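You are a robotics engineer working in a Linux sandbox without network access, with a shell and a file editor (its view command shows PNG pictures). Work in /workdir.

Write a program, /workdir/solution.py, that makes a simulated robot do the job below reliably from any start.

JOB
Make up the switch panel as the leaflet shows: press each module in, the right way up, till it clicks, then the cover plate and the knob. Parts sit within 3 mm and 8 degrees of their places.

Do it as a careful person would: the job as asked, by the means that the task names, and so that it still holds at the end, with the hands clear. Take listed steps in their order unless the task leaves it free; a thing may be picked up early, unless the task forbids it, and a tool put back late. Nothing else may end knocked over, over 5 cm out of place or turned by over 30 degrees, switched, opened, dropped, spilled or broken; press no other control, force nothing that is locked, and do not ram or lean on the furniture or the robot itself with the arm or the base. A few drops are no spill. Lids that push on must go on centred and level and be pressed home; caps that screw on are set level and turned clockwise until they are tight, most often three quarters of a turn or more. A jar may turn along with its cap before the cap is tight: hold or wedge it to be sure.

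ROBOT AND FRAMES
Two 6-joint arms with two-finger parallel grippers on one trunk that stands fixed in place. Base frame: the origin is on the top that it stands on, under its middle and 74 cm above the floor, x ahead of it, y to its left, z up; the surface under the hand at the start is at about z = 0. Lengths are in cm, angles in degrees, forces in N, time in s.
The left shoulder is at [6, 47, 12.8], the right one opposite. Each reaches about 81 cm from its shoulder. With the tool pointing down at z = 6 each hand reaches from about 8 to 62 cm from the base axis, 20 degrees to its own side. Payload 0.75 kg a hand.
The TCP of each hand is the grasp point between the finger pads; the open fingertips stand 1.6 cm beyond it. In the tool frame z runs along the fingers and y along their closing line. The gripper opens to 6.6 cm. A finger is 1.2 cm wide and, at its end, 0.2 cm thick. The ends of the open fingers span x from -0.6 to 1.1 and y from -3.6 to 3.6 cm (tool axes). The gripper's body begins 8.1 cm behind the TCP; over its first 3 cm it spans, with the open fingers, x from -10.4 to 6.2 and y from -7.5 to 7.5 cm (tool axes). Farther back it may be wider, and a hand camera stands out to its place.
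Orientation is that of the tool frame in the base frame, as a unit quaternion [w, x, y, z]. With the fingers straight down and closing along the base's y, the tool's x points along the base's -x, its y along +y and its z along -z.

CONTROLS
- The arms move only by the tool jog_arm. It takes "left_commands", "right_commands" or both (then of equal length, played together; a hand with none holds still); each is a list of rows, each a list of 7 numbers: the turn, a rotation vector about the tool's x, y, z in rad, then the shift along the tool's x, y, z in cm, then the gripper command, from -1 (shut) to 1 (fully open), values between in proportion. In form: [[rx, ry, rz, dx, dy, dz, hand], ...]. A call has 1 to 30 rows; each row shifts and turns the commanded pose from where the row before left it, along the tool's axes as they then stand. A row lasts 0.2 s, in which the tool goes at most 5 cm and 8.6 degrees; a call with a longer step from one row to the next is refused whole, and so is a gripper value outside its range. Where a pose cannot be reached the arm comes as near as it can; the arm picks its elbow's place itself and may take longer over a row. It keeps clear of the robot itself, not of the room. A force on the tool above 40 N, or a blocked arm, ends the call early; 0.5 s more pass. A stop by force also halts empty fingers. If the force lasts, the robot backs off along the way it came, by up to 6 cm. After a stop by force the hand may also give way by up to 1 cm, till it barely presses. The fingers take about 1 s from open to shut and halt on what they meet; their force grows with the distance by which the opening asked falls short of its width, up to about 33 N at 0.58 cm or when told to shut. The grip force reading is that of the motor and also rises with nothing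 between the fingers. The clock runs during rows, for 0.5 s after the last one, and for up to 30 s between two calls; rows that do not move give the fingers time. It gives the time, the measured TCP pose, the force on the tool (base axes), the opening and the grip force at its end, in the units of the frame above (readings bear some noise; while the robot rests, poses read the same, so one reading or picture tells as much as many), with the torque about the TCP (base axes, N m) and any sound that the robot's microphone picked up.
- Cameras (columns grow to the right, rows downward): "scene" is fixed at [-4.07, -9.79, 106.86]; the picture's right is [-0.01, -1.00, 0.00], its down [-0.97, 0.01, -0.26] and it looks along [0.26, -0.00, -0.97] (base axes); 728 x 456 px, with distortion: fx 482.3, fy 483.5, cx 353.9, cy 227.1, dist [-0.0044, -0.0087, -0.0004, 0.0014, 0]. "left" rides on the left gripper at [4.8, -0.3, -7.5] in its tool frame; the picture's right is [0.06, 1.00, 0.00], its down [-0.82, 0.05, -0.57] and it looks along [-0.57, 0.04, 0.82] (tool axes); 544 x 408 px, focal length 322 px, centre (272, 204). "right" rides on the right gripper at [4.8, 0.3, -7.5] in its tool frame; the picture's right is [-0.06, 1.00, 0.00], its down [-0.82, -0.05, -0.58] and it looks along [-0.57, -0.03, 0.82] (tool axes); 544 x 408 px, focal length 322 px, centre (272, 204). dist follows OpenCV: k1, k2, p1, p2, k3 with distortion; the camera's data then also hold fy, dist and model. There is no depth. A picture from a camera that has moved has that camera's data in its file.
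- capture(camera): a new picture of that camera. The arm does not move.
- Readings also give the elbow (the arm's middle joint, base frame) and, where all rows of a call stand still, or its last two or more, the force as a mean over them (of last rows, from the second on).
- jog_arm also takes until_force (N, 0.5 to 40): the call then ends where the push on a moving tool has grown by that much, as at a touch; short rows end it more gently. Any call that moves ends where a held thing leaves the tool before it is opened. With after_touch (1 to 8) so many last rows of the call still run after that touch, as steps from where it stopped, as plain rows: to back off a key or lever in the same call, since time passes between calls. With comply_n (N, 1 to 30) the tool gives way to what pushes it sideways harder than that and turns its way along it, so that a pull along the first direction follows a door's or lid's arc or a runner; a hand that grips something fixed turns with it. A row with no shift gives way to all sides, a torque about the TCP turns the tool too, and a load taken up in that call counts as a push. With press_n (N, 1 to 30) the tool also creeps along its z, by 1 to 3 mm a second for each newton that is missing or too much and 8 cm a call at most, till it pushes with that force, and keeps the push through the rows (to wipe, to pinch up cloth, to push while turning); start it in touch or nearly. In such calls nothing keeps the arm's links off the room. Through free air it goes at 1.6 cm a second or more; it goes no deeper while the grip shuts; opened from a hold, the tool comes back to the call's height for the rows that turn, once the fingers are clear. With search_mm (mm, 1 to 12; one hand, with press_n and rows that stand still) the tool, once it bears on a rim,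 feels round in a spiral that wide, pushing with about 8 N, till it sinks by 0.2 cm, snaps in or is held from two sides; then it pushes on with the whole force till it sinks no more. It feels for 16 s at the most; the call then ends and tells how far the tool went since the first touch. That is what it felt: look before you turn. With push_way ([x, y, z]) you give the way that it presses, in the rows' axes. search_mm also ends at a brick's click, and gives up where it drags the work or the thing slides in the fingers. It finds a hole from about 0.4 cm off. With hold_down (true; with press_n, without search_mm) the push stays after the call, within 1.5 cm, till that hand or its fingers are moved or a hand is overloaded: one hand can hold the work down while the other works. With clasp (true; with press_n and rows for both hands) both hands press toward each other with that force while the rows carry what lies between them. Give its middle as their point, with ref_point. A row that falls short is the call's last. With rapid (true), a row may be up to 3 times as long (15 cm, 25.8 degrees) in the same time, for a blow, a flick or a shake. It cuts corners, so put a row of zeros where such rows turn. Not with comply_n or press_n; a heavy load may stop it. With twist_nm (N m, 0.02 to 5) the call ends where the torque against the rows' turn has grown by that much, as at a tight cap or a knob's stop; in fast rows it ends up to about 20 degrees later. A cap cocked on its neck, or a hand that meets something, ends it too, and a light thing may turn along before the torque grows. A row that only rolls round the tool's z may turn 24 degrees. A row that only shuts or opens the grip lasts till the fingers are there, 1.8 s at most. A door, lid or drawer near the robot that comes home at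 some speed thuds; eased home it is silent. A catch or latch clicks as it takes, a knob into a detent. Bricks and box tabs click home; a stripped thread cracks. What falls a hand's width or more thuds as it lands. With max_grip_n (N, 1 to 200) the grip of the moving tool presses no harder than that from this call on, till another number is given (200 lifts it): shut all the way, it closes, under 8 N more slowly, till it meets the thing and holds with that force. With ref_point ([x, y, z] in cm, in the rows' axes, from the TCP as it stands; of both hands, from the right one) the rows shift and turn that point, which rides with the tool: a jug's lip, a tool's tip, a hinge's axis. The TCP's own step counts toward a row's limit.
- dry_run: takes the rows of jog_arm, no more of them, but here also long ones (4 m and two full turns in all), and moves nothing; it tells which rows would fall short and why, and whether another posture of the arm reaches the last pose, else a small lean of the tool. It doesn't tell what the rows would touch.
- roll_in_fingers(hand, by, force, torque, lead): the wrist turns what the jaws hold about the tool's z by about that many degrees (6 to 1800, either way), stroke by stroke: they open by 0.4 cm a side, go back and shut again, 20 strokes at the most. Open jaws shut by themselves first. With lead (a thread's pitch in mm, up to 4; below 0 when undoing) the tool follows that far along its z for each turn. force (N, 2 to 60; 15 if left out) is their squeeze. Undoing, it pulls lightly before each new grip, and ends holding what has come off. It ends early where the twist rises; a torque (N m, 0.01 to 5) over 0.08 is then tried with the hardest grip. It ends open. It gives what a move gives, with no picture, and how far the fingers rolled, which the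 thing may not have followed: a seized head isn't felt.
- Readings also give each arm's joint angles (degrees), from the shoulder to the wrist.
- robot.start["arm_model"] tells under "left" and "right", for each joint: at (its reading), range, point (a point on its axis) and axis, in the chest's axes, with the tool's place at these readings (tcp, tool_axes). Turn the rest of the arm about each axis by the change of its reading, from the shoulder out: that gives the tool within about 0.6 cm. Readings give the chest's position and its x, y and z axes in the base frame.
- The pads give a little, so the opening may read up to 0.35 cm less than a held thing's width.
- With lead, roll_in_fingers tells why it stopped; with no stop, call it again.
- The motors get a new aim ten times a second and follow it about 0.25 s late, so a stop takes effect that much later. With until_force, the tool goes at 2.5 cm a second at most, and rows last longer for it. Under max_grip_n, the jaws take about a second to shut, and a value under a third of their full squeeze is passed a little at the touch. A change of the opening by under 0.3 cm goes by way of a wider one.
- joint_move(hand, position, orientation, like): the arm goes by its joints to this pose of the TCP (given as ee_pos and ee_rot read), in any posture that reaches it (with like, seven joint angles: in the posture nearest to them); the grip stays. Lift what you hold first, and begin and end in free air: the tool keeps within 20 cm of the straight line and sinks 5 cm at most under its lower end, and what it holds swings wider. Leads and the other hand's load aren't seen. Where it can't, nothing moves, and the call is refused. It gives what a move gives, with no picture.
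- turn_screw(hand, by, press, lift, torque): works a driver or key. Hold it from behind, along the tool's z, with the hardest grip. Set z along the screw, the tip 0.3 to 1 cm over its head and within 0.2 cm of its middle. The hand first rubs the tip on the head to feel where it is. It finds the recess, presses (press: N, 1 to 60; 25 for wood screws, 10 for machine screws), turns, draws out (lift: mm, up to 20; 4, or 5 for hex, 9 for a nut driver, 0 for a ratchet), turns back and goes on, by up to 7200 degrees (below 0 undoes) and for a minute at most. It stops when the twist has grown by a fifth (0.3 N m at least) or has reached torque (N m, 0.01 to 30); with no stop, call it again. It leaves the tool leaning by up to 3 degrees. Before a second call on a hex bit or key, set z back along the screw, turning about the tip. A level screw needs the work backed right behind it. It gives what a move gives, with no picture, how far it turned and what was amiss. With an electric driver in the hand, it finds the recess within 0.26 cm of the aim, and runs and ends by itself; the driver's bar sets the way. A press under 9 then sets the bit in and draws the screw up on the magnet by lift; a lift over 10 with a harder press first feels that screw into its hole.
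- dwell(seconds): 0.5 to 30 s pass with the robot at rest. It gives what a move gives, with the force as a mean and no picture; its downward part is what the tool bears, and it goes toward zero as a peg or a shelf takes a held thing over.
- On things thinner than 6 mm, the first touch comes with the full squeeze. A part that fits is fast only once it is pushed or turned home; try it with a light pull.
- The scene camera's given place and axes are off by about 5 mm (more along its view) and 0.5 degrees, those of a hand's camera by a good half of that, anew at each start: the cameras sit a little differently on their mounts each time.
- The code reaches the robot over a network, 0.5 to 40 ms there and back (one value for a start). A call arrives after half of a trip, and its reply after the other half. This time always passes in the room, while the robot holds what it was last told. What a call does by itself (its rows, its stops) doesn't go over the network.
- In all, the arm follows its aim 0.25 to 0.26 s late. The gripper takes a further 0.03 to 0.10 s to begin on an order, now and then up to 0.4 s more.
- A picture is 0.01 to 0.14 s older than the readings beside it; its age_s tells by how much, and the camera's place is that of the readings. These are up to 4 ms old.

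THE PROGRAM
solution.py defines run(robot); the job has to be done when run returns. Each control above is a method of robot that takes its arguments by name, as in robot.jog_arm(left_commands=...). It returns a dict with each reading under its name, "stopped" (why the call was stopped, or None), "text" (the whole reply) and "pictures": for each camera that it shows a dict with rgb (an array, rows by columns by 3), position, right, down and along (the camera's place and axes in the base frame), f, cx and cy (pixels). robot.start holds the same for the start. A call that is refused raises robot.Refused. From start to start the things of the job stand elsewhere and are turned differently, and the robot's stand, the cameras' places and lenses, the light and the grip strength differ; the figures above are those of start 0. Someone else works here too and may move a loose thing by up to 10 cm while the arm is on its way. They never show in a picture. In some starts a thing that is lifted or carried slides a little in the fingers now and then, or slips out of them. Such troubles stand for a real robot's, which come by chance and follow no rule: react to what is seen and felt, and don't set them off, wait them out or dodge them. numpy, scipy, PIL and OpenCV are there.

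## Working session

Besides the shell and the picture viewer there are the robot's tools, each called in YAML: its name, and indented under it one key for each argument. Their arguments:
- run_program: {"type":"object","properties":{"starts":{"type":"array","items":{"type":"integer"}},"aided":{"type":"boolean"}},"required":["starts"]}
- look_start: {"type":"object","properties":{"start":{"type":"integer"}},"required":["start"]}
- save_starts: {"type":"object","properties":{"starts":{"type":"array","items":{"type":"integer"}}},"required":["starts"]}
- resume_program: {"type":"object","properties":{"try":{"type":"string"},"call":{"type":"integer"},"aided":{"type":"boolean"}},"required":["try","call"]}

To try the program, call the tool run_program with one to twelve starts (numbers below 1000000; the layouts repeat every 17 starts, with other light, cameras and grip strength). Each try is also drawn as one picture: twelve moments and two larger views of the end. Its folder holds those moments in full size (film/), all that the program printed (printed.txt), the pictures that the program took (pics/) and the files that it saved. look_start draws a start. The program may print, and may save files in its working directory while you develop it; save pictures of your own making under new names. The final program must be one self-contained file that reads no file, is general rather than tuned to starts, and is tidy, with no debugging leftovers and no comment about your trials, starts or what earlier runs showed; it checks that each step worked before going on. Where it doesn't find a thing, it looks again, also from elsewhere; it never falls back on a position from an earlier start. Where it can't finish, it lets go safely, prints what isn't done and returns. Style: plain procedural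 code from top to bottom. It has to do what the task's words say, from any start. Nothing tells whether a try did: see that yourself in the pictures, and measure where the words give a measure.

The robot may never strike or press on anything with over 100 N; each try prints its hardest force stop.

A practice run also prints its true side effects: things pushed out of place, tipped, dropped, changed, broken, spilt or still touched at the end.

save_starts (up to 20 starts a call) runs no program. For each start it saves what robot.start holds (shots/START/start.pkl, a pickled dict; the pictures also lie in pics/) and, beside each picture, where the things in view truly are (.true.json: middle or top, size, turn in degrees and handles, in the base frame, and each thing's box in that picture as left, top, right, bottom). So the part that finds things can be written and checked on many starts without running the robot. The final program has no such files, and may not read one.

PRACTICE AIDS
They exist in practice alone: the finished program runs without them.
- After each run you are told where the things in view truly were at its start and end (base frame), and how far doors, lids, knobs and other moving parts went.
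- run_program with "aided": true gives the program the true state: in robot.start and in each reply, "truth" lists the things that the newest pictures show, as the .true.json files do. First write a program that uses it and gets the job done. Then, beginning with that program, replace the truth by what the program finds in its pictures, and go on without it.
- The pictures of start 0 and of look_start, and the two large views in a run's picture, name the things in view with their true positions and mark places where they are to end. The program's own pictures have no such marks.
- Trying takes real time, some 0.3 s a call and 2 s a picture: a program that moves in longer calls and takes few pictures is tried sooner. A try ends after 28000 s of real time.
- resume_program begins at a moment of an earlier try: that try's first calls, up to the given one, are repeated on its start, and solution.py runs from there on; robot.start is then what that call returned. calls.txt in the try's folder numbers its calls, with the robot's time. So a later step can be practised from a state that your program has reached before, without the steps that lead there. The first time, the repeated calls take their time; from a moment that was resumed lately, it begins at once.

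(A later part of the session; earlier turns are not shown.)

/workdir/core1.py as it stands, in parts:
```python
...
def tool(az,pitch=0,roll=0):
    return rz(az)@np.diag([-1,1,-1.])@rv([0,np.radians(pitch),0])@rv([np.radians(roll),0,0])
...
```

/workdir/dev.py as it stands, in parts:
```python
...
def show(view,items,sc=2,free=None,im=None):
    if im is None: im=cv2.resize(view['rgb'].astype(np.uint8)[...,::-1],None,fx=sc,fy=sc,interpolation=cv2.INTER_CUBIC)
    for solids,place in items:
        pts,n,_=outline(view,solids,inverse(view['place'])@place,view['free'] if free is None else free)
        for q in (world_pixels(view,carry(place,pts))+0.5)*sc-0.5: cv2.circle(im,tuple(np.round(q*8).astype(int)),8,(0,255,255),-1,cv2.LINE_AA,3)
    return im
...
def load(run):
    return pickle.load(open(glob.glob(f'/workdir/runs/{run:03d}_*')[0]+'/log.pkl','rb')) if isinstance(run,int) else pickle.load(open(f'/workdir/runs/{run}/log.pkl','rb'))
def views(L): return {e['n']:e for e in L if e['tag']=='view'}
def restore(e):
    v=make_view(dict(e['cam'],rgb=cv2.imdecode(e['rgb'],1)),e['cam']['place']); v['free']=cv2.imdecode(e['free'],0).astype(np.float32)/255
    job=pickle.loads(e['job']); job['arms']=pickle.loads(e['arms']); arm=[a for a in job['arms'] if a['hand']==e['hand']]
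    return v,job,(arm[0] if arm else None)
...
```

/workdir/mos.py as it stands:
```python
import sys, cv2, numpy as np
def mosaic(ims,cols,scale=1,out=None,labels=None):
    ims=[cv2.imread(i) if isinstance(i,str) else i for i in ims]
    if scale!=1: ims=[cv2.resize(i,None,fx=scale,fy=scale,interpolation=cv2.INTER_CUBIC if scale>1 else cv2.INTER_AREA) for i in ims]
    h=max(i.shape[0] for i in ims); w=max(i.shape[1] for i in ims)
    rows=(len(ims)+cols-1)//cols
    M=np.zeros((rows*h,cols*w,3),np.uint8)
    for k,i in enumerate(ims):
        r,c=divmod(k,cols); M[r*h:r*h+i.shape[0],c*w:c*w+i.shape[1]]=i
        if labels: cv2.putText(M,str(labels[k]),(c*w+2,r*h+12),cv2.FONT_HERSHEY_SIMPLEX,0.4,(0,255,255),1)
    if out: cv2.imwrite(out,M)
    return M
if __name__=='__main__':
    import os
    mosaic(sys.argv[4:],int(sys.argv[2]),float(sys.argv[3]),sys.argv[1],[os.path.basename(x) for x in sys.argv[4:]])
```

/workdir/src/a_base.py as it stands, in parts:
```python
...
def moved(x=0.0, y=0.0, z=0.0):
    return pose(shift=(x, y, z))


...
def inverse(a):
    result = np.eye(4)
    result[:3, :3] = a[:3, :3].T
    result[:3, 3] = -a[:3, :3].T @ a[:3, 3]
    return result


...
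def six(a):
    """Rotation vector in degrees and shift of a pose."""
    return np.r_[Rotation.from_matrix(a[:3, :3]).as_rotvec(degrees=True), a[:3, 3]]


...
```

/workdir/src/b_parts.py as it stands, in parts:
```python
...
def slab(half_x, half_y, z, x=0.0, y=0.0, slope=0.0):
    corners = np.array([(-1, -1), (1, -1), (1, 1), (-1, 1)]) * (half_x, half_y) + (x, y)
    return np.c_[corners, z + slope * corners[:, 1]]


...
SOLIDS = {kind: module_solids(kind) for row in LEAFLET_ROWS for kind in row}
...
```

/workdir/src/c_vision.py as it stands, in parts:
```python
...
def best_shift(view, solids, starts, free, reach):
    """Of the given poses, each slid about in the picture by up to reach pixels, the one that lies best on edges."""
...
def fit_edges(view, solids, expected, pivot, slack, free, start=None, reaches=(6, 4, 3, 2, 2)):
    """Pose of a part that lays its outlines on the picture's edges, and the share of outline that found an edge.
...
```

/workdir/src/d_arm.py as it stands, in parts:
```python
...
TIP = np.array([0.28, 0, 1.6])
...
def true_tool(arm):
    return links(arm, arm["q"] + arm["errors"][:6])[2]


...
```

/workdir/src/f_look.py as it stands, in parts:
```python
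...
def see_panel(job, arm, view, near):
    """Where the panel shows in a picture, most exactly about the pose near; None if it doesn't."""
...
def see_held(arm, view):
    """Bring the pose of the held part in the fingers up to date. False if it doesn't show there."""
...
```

View /workdir/v/a.png

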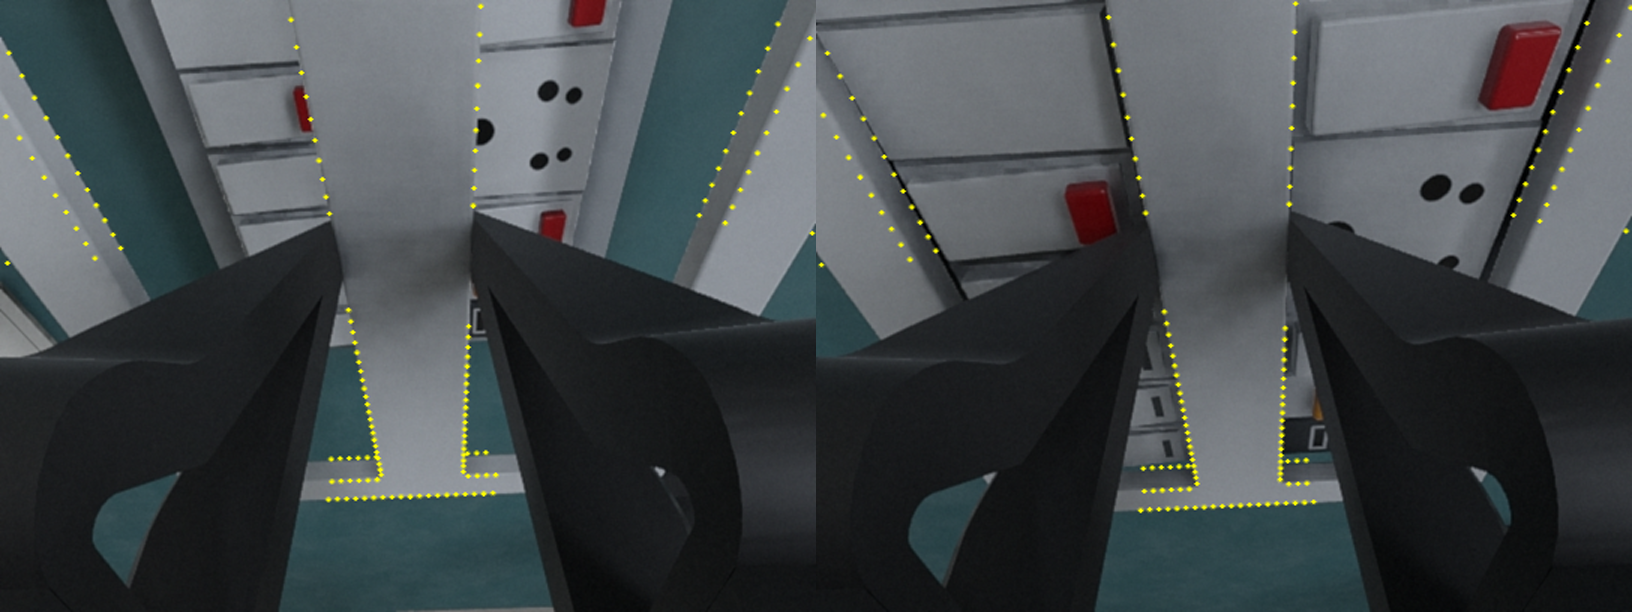

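```bash
cd /workdir && cat > t22.py <<'EOF'
from dev import *
def mk(b,bx=None):
    bars=[(10.4,1.35,0,0),(10.4,0.925,0,6.875),(10.4,0.925,0,-6.875),(0.675,7.8,9.725,0),(0.675,7.8,-9.725,0)]
    return [(slab(a-b,c-b,0.8,x,y),"white") for a,c,x,y in bars]
L=load('012_start3'); V=views(L)
for b in (0.03,0.04,0.05,0.06):
    S=mk(b); print(b)
    v,job,arm=restore(V[582]); p=[p for p in job['parts'] if p['kind']=='cover'][0]['place']
    for n in (582,584):
        v,job,arm=restore(V[n]); st=best_shift(v,S,[p],v['free'],30)
        p1,s=fit_edges(v,S,p,p,(2,2,3,1,1,1),v['free'],st);
        p,s=fit_edges(v,S,p,p,(.3,.3,3,1,1,.3),v['free'],st); print(n,'%.2f'%s,six(p1)[3:],p1[2,:2]*57.3,six(p)[3:],p[2,:2]*57.3)
    v,job,arm=restore(V[589]); ih=arm['held']['in_hand']@inverse(arm['held']['place'])@p
    for n in (589,591,593,595):
        v,job,arm=restore(V[n]); tool=true_tool(arm); pivot=tool@moved(TIP[0],0,1.3)
        pl,s=fit_edges(v,S,tool@ih,pivot,(1,6,1,.4,.15,.2),v['free'],reaches=(8,6,4,3,2,2)); 
        arm['held']['in_hand']=inverse(tool)@pl; fr=see_panel(job,arm,v,job['frame']) 
        print(n,'%.2f'%s,six(inverse(pivot)@pl@inverse(tool@ih)@pivot),six(inverse(fr)@pl))
    for n in (600,613,628):
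        v,job,arm=restore(V[n]); g=job['frame']
        pl,s=max([fit_edges(v,S,g@moved(z=z),g,(2,2,2,.3,.3,.5),v['free'],reaches=(8,6,4,3,2)) for z in (0,.8)],key=lambda f:f[1]); print(n,'%.2f'%s,six(inverse(g)@pl))
EOF
python3 t22.py | grep -v panel
```

```text
0.03
582 1.00 [ 35.36 -25.85   1.43] [-0.23 -0.11] [ 35.37 -25.83   1.43] [-0.09 -0.08]
584 1.00 [ 35.39 -25.84   1.41] [-0.16 -0.03] [ 35.39 -25.83   1.41] [-0.13 -0.04]
589 0.93 [-0.31 -0.01  0.02  0.04 -0.    0.  ] [ 0.02  0.35 -0.52  0.61 -0.2   6.41]
591 0.99 [-0.34  0.13  0.03 -0.01 -0.    0.  ] [-0.43  1.95  0.19  0.31  0.02  2.06]
593 0.99 [ 0.15 -1.57 -0.06 -0.03 -0.    0.  ] [-0.38  2.66 -0.37  0.4  -0.05  0.77]
595 1.00 [ 0.24 -1.73 -0.08 -0.02 -0.    0.  ] [-0.21  2.67 -0.01  0.38 -0.06  0.76]
600 1.00 [ 0.15  3.79 -0.    0.01  0.04  0.63]
613 0.99 [-0.26  0.01  0.   -0.    0.05 -0.05]
628 0.98 [ 0.14 -0.14 -0.07  0.01 -0.   -0.05]
0.04
582 1.00 [ 35.36 -25.87   1.44] [-0.3  -0.09] [ 35.36 -25.84   1.44] [-0.12 -0.06]
584 1.00 [ 35.38 -25.89   1.43] [-0.32 -0.04] [ 35.38 -25.87   1.43] [-0.22 -0.04]
589 0.92 [-0.34 -0.32 -0.01  0.13 -0.    0.  ] [-0.    0.74 -0.49  0.73 -0.2   6.41]
591 0.98 [-0.41 -0.2  -0.    0.11 -0.   -0.01] [-0.5   2.37  0.22  0.47  0.02  2.07]
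593 0.98 [ 0.21 -1.83 -0.07  0.04 -0.    0.01] [-0.27  2.92 -0.13  0.49 -0.06  0.77]
595 0.98 [ 0.21 -1.91 -0.09  0.04 -0.    0.  ] [-0.24  2.89  0.    0.47 -0.06  0.76]
600 1.00 [0.11 3.83 0.01 0.01 0.04 0.63]
613 0.99 [-0.12  0.05  0.03 -0.    0.04 -0.03]
628 0.99 [ 0.05 -0.27 -0.08  0.    0.   -0.03]
0.05
582 1.00 [ 35.36 -25.89   1.45] [-0.44 -0.06] [ 35.36 -25.85   1.45] [-0.14 -0.05]
584 0.97 [ 35.36 -25.98   1.44] [-0.64  0.02] [ 35.38 -25.91   1.44] [-0.31 -0.03]
589 0.89 [-0.1  -0.67  0.15  0.25  0.02 -0.  ] [ 0.22  1.19 -0.65  0.88 -0.21  6.41]
591 0.92 [-0.06 -0.53  0.12  0.19  0.01  0.01] [-0.16  2.79  0.09  0.58  0.01  2.05]
593 0.88 [ 0.4  -2.18  0.04  0.15  0.01  0.01] [-0.06  3.25 -0.09  0.62 -0.07  0.76]
595 0.88 [ 0.48 -2.32  0.03  0.15  0.01  0.01] [ 0.01  3.4  -0.13  0.63 -0.07  0.75]
600 1.00 [0.08 3.81 0.02 0.01 0.04 0.64]
613 0.99 [-0.12  0.19  0.04 -0.    0.04 -0.01]
628 0.99 [-0.04 -0.24 -0.06  0.    0.01 -0.03]
0.06
582 1.00 [ 35.35 -25.94   1.47] [-0.64 -0.05] [ 35.36 -25.87   1.47] [-0.16 -0.05]
584 0.88 [ 35.33 -26.13   1.44] [-1.28  0.12] [ 35.38 -25.95   1.46] [-0.42 -0.15]
589 0.92 [ 0.09 -0.98  0.22  0.35  0.03 -0.  ] [ 0.27  1.61 -0.61  1.02 -0.22  6.41]
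591 0.88 [ 0.18 -0.84  0.3   0.32  0.04 -0.01] [-0.07  3.22 -0.    0.74 -0.    2.06]
593 0.85 [ 0.66 -2.51  0.2   0.26  0.03  0.02] [ 0.04  3.71 -0.18  0.76 -0.08  0.76]
595 0.88 [ 0.7  -2.65  0.17  0.26  0.03  0.01] [ 0.09  3.84 -0.17  0.77 -0.08  0.74]
600 1.00 [0.06 3.71 0.03 0.01 0.05 0.65]
613 0.99 [-0.15  0.25  0.01  0.    0.04  0.01]
628 0.99 [-0.1  -0.08 -0.04  0.01  0.01 -0.03]
```

```bash
cd /workdir && grep -h "lies" runs/011_start3/trace.txt | head -30; grep -h "press" runs/011_start3/trace.txt | head -16; grep -h "lowered" runs/011_start*/trace.txt | cut -c1-110
```

```text
  67  139.2 lies 0.95 [ 1.31  0.71 -0.12  0.05 -0.08  1.61]
  74  149.1 lies 0.99 [-1.09  0.26 -0.05  0.05  0.   -0.03]
  92  174.7 lies 0.91 [ 0.18 -0.07  0.17  0.01 -0.04  1.6 ]
 100  186.5 lies 0.94 [-1.1   0.41 -0.4  -0.06 -0.01  0.03]
 121  221.0 lies 1.00 [ 1.89  0.34  0.37  0.01 -0.11  1.53]
 128  230.5 lies 0.94 [-1.07  0.92 -0.06 -0.03 -0.   -0.  ]
 148  266.5 lies 0.80 [ 0.37 -0.62  0.14 -0.01 -0.04  1.55]
 158  281.9 lies 0.80 [-0.24 -0.95  0.45 -0.03  0.05  0.04]
 178  320.5 lies 0.88 [-0.59 -0.02 -0.18  0.03  0.05  1.62]
 186  332.2 lies 0.93 [ 0.49  0.38 -0.45  0.08  0.01 -0.  ]
 204  361.2 lies 0.95 [-1.41 -0.98 -0.27 -0.03  0.08  1.53]
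 211  371.0 lies 0.97 [ 0.84 -2.86  0.35 -0.16  0.01  0.04]
 233  404.8 lies 0.79 [-0.36  1.52  0.26  0.03 -0.05  0.03]
 240  414.7 lies 0.92 [-0.2   0.72 -0.8  -0.06 -0.02 -0.07]
 263  453.9 lies 0.98 [-1.21  0.78 -0.87  0.    0.11  1.47]
 271  465.6 lies 0.94 [ 0.73  0.45 -0.25  0.02  0.06  0.09]
 306  523.5 lies 0.94 [ 5.59  1.67 -1.3   0.03 -0.04  1.41]
 317  540.8 lies 0.96 [ 3.11  2.61 -0.39 -0.01  0.08  0.18]
 324  550.7 lies 0.90 [ 0.04  3.23 -0.07 -0.01 -0.01 -0.07]
 362  613.4 lies 0.82 [ 1.25  0.77  0.97  0.08 -0.05  1.53]
 370  625.3 lies 0.84 [ 0.12  0.58  0.05  0.06  0.03 -0.12]
 388  650.6 lies 0.99 [-0.57  1.5   0.17 -0.   -0.09  0.01]
 394  658.5 lies 0.99 [-0.45  0.45  0.18  0.03 -0.05 -0.14]
 540  872.1 lies 0.85 [-0.96 -1.04 -0.07 -0.03  0.08  1.57]
 550  887.9 lies 0.89 [-0.01  2.42  0.01  0.15  0.04  0.04]
 569  924.8 lies 0.95 [-0.83  1.08  1.66  0.02 -0.06  0.06]
 575  932.7 lies 0.96 [-0.73  0.78  1.11  0.03 -0.04 -0.1 ]
  70  144.5 press 8 [ 0.11 -0.06 -0.95] [0.7, 0.7, 6.7]
  71  146.5 press 14 [ 0.3   0.04 -1.72] [-1.1, 2.3, 16.3]
  95  180.0 press 8 [ 0.12 -0.15 -0.91] [1.1, 0.1, 6.1]
  96  181.9 press 14 [ 0.19 -0.09 -1.49] [-0.8, 1.4, 13.3]
  97  183.8 press 20 [ 0.1  -0.05 -1.73] [-1.7, 4.6, 22.2]
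 124  225.9 press 8 [ 0.08 -0.19 -0.84] [1.6, -0.6, 5.0]
 125  227.8 press 14 [ 0.32 -0.12 -1.62] [0.2, 0.5, 12.0]
 152  273.4 press 8 [ 0.2   0.11 -0.57] [2.9, 4.6, 3.7]
 153  275.3 press 14 [ 0.42  0.09 -0.94] [0.5, -2.0, 14.2]
 154  277.3 press 20 [ 0.51  0.37 -1.01] [0.1, -3.9, 19.4]
 155  279.2 press 26 [ 0.38  0.51 -1.49] [-2.2, -7.6, 27.3]
 181  325.6 press 8 [ 0.05 -0.03 -0.94] [0.8, -1.8, 6.9]
 182  327.6 press 14 [ 0.11 -0.09 -1.22] [0.1, 0.3, 16.2]
 183  329.5 press 20 [-0.08 -0.02 -1.75] [-2.8, 4.7, 21.9]
 207  366.3 press 8 [ 0.13 -0.04 -0.73] [0.2, -1.2, 6.3]
 208  368.3 press 14 [ 0.26 -0.02 -1.41] [-0.5, 1.1, 13.4]
  78  161.3 lowered [-1.44 -0.27 -0.14  0.03 -0.08  1.64] [-0.3, 0.0, 1.6]
 116  219.7 lowered [-0.62 -2.17 -0.63  0.12 -0.07  1.57] [-0.7, 0.8, 1.3]
 142  260.6 lowered [-1.42 -1.46  0.31  0.02 -0.11  1.74] [-0.7, 1.5, 1.2]
 173  317.2 lowered [-1.58 -0.1   0.67 -0.09 -0.12  1.47] [-1.5, -2.0, 1.5]
 200  357.1 lowered [-1.1   0.31  0.47 -0.12 -0.14  1.4 ] [-3.3, -2.9, 0.1]
 229  407.0 lowered [ 0.37  1.55  0.42 -0.18  0.08  1.48] [-4.3, 7.8, 0.4]
 275  492.8 lowered [-0.06 -4.51  0.07  0.29 -0.09  1.23] [-1.1, -0.8, 0.8]
 284  505.2 lowered [-0.37 -3.83  0.14  0.27 -0.08  1.25] [-0.9, -1.0, 1.6]
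 314  557.5 lowered [-1.29  2.51  0.31 -0.12 -0.07  1.49] [-1.0, 3.3, 2.4]
 363  641.4 lowered [ 1.64 -0.39  0.27  0.05  0.11  1.59] [-0.5, -2.4, 1.1]
 390  684.1 lowered [-0.42 -3.04  0.32  0.18 -0.02  1.81] [-0.3, -3.1, 1.0]
 422  739.0 lowered [-0.83 -0.36  0.15  0.03 -0.08  1.6 ] [-1.3, 1.9, 1.0]
 452  787.6 lowered [-0.57  2.1  -0.32 -0.02 -0.12  1.74] [-1.9, 4.7, 1.0]
  63  135.2 lowered [-1.05 -0.28 -0.28  0.06 -0.12  1.53] [-0.2, 0.1, 2.0]
  88  170.4 lowered [-1.6  -2.56 -0.59  0.21 -0.14  1.42] [-1.3, 3.3, 1.6]
 117  216.8 lowered [-1.38 -0.65  0.11 -0.06 -0.11  1.57] [-1.6, 1.5, 1.4]
 144  262.0 lowered [-1.31  1.3   0.73 -0.12 -0.09  1.69] [-3.6, -3.8, 1.2]
 174  316.4 lowered [ 0.2   1.37  0.17 -0.04 -0.04  1.71] [-0.4, 0.6, 2.3]
 200  356.2 lowered [ 0.33  2.14  0.28 -0.13  0.16  1.58] [-3.2, 5.6, 0.5]
 229  400.5 lowered [ 0.01  0.61 -0.11 -0.02 -0.09  1.61] [-1.9, 0.9, 0.4]
 259  449.6 lowered [-1.79  2.61  0.34 -0.17 -0.07  1.35] [0.2, 1.3, 1.2]
 294  508.4 lowered [ 1.1   3.78  0.42 -0.19  0.03  2.04] [-0.5, 0.5, 1.8]
 302  518.7 lowered [ 0.93  0.89  0.17 -0.05  0.03  1.88] [-2.4, -5.4, 0.8]
 339  584.3 lowered [-1.27 -3.45 -0.03  0.27 -0.12  1.4 ] [-1.5, 1.4, 1.1]
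 350  598.8 lowered [-1.21 -5.54 -0.09  0.31 -0.14  1.45] [-0.8, -0.1, 0.9]
 358  609.3 lowered [-1.21 -3.28 -0.2   0.25 -0.13  1.52] [0.5, 0.0, 1.3]
 384  646.5 lowered [-0.73  1.93 -0.14 -0.07 -0.06  1.51] [-0.5, 0.8, 0.8]
 414  697.4 lowered [-0.88 -6.64 -0.12  0.44 -0.19  1.4 ] [-2.1, -5.1, 0.2]
 424  712.2 lowered [-0.83 -9.37 -0.2   0.48 -0.17  1.47] [-1.8, -3.1, 0.7]
 434  725.6 lowered [-0.43 -8.19  0.    0.46 -0.16  1.39] [-0.8, -3.4, 1.1]
 443  736.9 lowered [-0.97 -7.65 -0.06  0.45 -0.13  1.37] [-0.6, -2.8, 0.6]
 450  746.0 lowered [-0.6  -8.69  0.2   0.47 -0.1   1.38] [-0.4, -1.7, 1.9]
 460  760.9 lowered [-0.39 -9.65 -0.08  0.49 -0.14  1.42] [-1.7, -3.6, 1.0]
 473  780.1 lowered [ 0.16 -6.78  0.14  0.38 -0.01  1.47] [0.3, -0.5, 2.2]
 480  789.0 lowered [-0.2  -6.25  0.03  0.39 -0.09  1.44] [0.9, -0.4, 1.1]
 487  798.1 lowered [ -0.44 -10.67   0.08   0.5   -0.1    1.44] [-1.9, -2.6, -0.2]
 494  807.0 lowered [-0.19 -7.8   0.15  0.44 -0.06  1.41] [-0.9, -1.5, 1.8]
 504  822.0 lowered [-1.27 -8.11 -0.15  0.45 -0.09  1.4 ] [-0.8, -1.2, 1.0]
 514  835.4 lowered [-0.6  -7.84 -0.    0.43 -0.09  1.44] [-1.6, -3.6, 0.1]
 521  844.5 lowered [-0.55 -9.34  0.11  0.48 -0.06  1.37] [-2.4, -6.5, -0.3]
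 536  867.4 lowered [-1.97 -5.07 -0.13  0.27 -0.08  1.34] [-2.1, -5.7, -0.6]
 565  919.9 lowered [-0.3   0.49 -0.25 -0.04  0.02  1.84] [-1.8, 3.6, 3.3]
 606  991.7 lowered [ 0.83  0.56 -0.36  0.05 -0.03  0.76] [-1.3, -1.0, 1.8]
 632 1033.8 lowered [ 0.62  0.02 -0.06 -0.25 -0.06  0.76] [-2.6, -4.0, 0.9]
 664 1087.5 lowered [ 0.53  0.46 -0.15 -0.14 -0.08  0.78] [-3.3, -6.8, 0.4]
 680 1111.4 lowered [ 0.48  0.65 -0.16 -0.05 -0.04  0.75] [-3.6, -6.7, 2.1]
 704 1149.4 lowered [ 0.82  0.55 -0.24  0.05 -0.07  0.79] [-3.1, -7.9, 0.8]
 763 1252.2 lowered [-0.47 -1.16  0.04 -0.22 -0.04  0.97] [-3.2, -7.0, 1.9]
 822 1354.9 lowered [ 0.98  0.23  0.13 -0.25 -0.06  0.7 ] [-2.4, -7.4, 0.7]
 881 1456.7 lowered [ 0.56  0.49  0.51 -0.02 -0.08  0.7 ] [-4.2, -8.3, 1.3]
 936 1551.2 lowered [ 0.08  0.05  0.75 -0.12 -0.04  0.72] [-3.5, -8.3, -0.7]
 950 1571.4 lowered [ 0.82  0.54  0.18 -0.02 -0.05  0.74] [1.3, 0.9, 2.1]
```

```bash
cd /workdir && awk '$1>=395 && $1<=445' runs/011_start3/trace.txt | cut -c1-140; python3 -c "
from dev import *
L=load('011_start3'); V=views(L); ims=[]
for n in [n for n in V if 400<=n<=425]:
    v,job,arm=restore(V[n])
    if arm and arm['held']:
        see_held(arm,v); im=show(v,[(SOLIDS[arm['held']['kind']],true_tool(arm)@arm['held']['in_hand'])],2)[60:620,200:900].copy(); cv2.putText(im,str(n),(5,22),0,0.8,(0,0,255),2); ims.append(im)
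mosaic(ims[:6],3,0.75,'v/a.png')
" > /dev/null
```

```text
 399  668.5 near 0.89 [ 0.04  0.02  0.13 -0.01 -0.01  0.03] [  0.2   -0.27  44.34  15.83 -31.77  -0.1 ]
 402  674.0 width 4.21 4.50 [ 0.61 -0.15  0.16 -0.07  0.1   0.04]
 402  674.0 plan red 5.98 right held 4.50 [ 0.   -0.    0.    0.33  0.    2.85] [23.97  1.63  4.35]
 405  682.7 held 0.83 [ 0.35  1.21  0.11 -0.13 -0.05  0.17]
 405  682.7 panel 0.94 [-0.04  0.24 -0.03  0.01  0.01  0.03]
 405  682.7 miss [ 0.45  0.45  0.34 -0.16 -0.31  3.96]
 412  694.5 held 0.74 [ 0.03 -0.27 -0.04 -0.   -0.01  0.  ]
 412  694.5 panel 0.86 [ 0.19 -0.19  0.1   0.02  0.01  0.01]
 412  694.5 miss [ 0.36  0.34 -0.   -0.03 -0.01 -0.09]
 414  697.4 held 0.82 [ 0.29 -6.03  0.14 -0.03 -0.05  0.02]
 414  697.4 panel 0.93 [ 0.09 -0.1   0.05  0.   -0.02  0.03]
 414  697.4 lowered [-0.88 -6.64 -0.12  0.44 -0.19  1.4 ] [-2.1, -5.1, 0.2]
 417  701.4 held 0.85 [ 0.1   6.3   0.08  0.02  0.07 -0.01]
 417  701.4 panel 0.85 [-0.1   0.19 -0.    0.03 -0.02  0.04]
 417  701.4 miss [ 4.73  0.58 -0.02 -0.07 -0.14  3.71]
 422  709.3 held 0.79 [ 0.13 -0.35  0.05 -0.   -0.01 -0.  ]
 422  709.3 panel 0.85 [ 0.09 -0.26  0.08  0.03 -0.01  0.02]
 422  709.3 miss [-0.91  0.32 -0.24 -0.03 -0.06  0.06]
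 424  712.2 held 0.80 [ 0.27 -7.41  0.01 -0.02 -0.06  0.01]
 424  712.2 panel 0.94 [ 0.24 -0.04  0.01  0.   -0.03  0.02]
 424  712.2 lowered [-0.83 -9.37 -0.2   0.48 -0.17  1.47] [-1.8, -3.1, 0.7]
 427  716.2 held 0.74 [-0.44  6.86 -0.12  0.13  0.13 -0.25]
 427  716.2 panel 0.84 [-0.09  0.19 -0.1   0.04 -0.02  0.02]
 427  716.2 miss [ 5.83 -0.05  0.3  -0.02  0.01  3.99]
 429  718.3 held 0.84 [ 0.25  0.41  0.13 -0.1  -0.06  0.23]
 429  718.3 panel 0.86 [ 0.12 -0.24 -0.02  0.04 -0.01  0.02]
 429  718.3 miss [ 0.21  0.52  0.02 -0.09 -0.08 -0.22]
 432  722.5 held 0.81 [ 0.16  0.01  0.01 -0.   -0.   -0.  ]
 432  722.5 panel 0.93 [ 0.14 -0.22  0.08  0.03 -0.03  0.02]
 432  722.5 miss [ 0.76  0.43 -0.08 -0.05  0.02  0.18]
 434  725.6 held 0.81 [-0.33 -7.62 -0.09 -0.02 -0.05  0.  ]
 434  725.6 panel 0.94 [ 0.16 -0.04 -0.05  0.02 -0.03 -0.01]
 434  725.6 lowered [-0.43 -8.19  0.    0.46 -0.16  1.39] [-0.8, -3.4, 1.1]
 437  729.6 held 0.72 [-0.02  7.02 -0.13  0.14  0.11 -0.28]
 437  729.6 panel 0.83 [-0.07  0.23  0.02  0.01 -0.02  0.01]
 437  729.6 miss [ 5.61  0.27  0.39 -0.02 -0.03  3.98]
 439  731.7 held 0.80 [ 0.15  0.54  0.14 -0.11 -0.06  0.26]
 439  731.7 panel 0.85 [ 0.16 -0.2   0.16  0.04  0.01  0.04]
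 439  731.7 miss [ 0.43  0.74  0.05 -0.08 -0.11 -0.21]
 441  733.9 held 0.76 [-0.15  0.   -0.08 -0.   -0.02  0.  ]
 441  733.9 panel 0.87 [ 0.14 -0.25  0.1   0.03 -0.01  0.01]
 441  733.9 miss [ 0.93  0.31  0.19 -0.    0.06 -0.08]
 443  736.9 held 0.82 [ 0.46 -7.4   0.21 -0.03 -0.06  0.02]
 443  736.9 panel 0.94 [ 0.17 -0.08  0.04  0.01 -0.02 -0.01]
 443  736.9 lowered [-0.97 -7.65 -0.06  0.45 -0.13  1.37] [-0.6, -2.8, 0.6]
 443  736.9 plan red 6.11 right held 4.50 [1.22 6.74 0.48 0.23 0.11 3.  ] [23.97  1.63  4.35]
```

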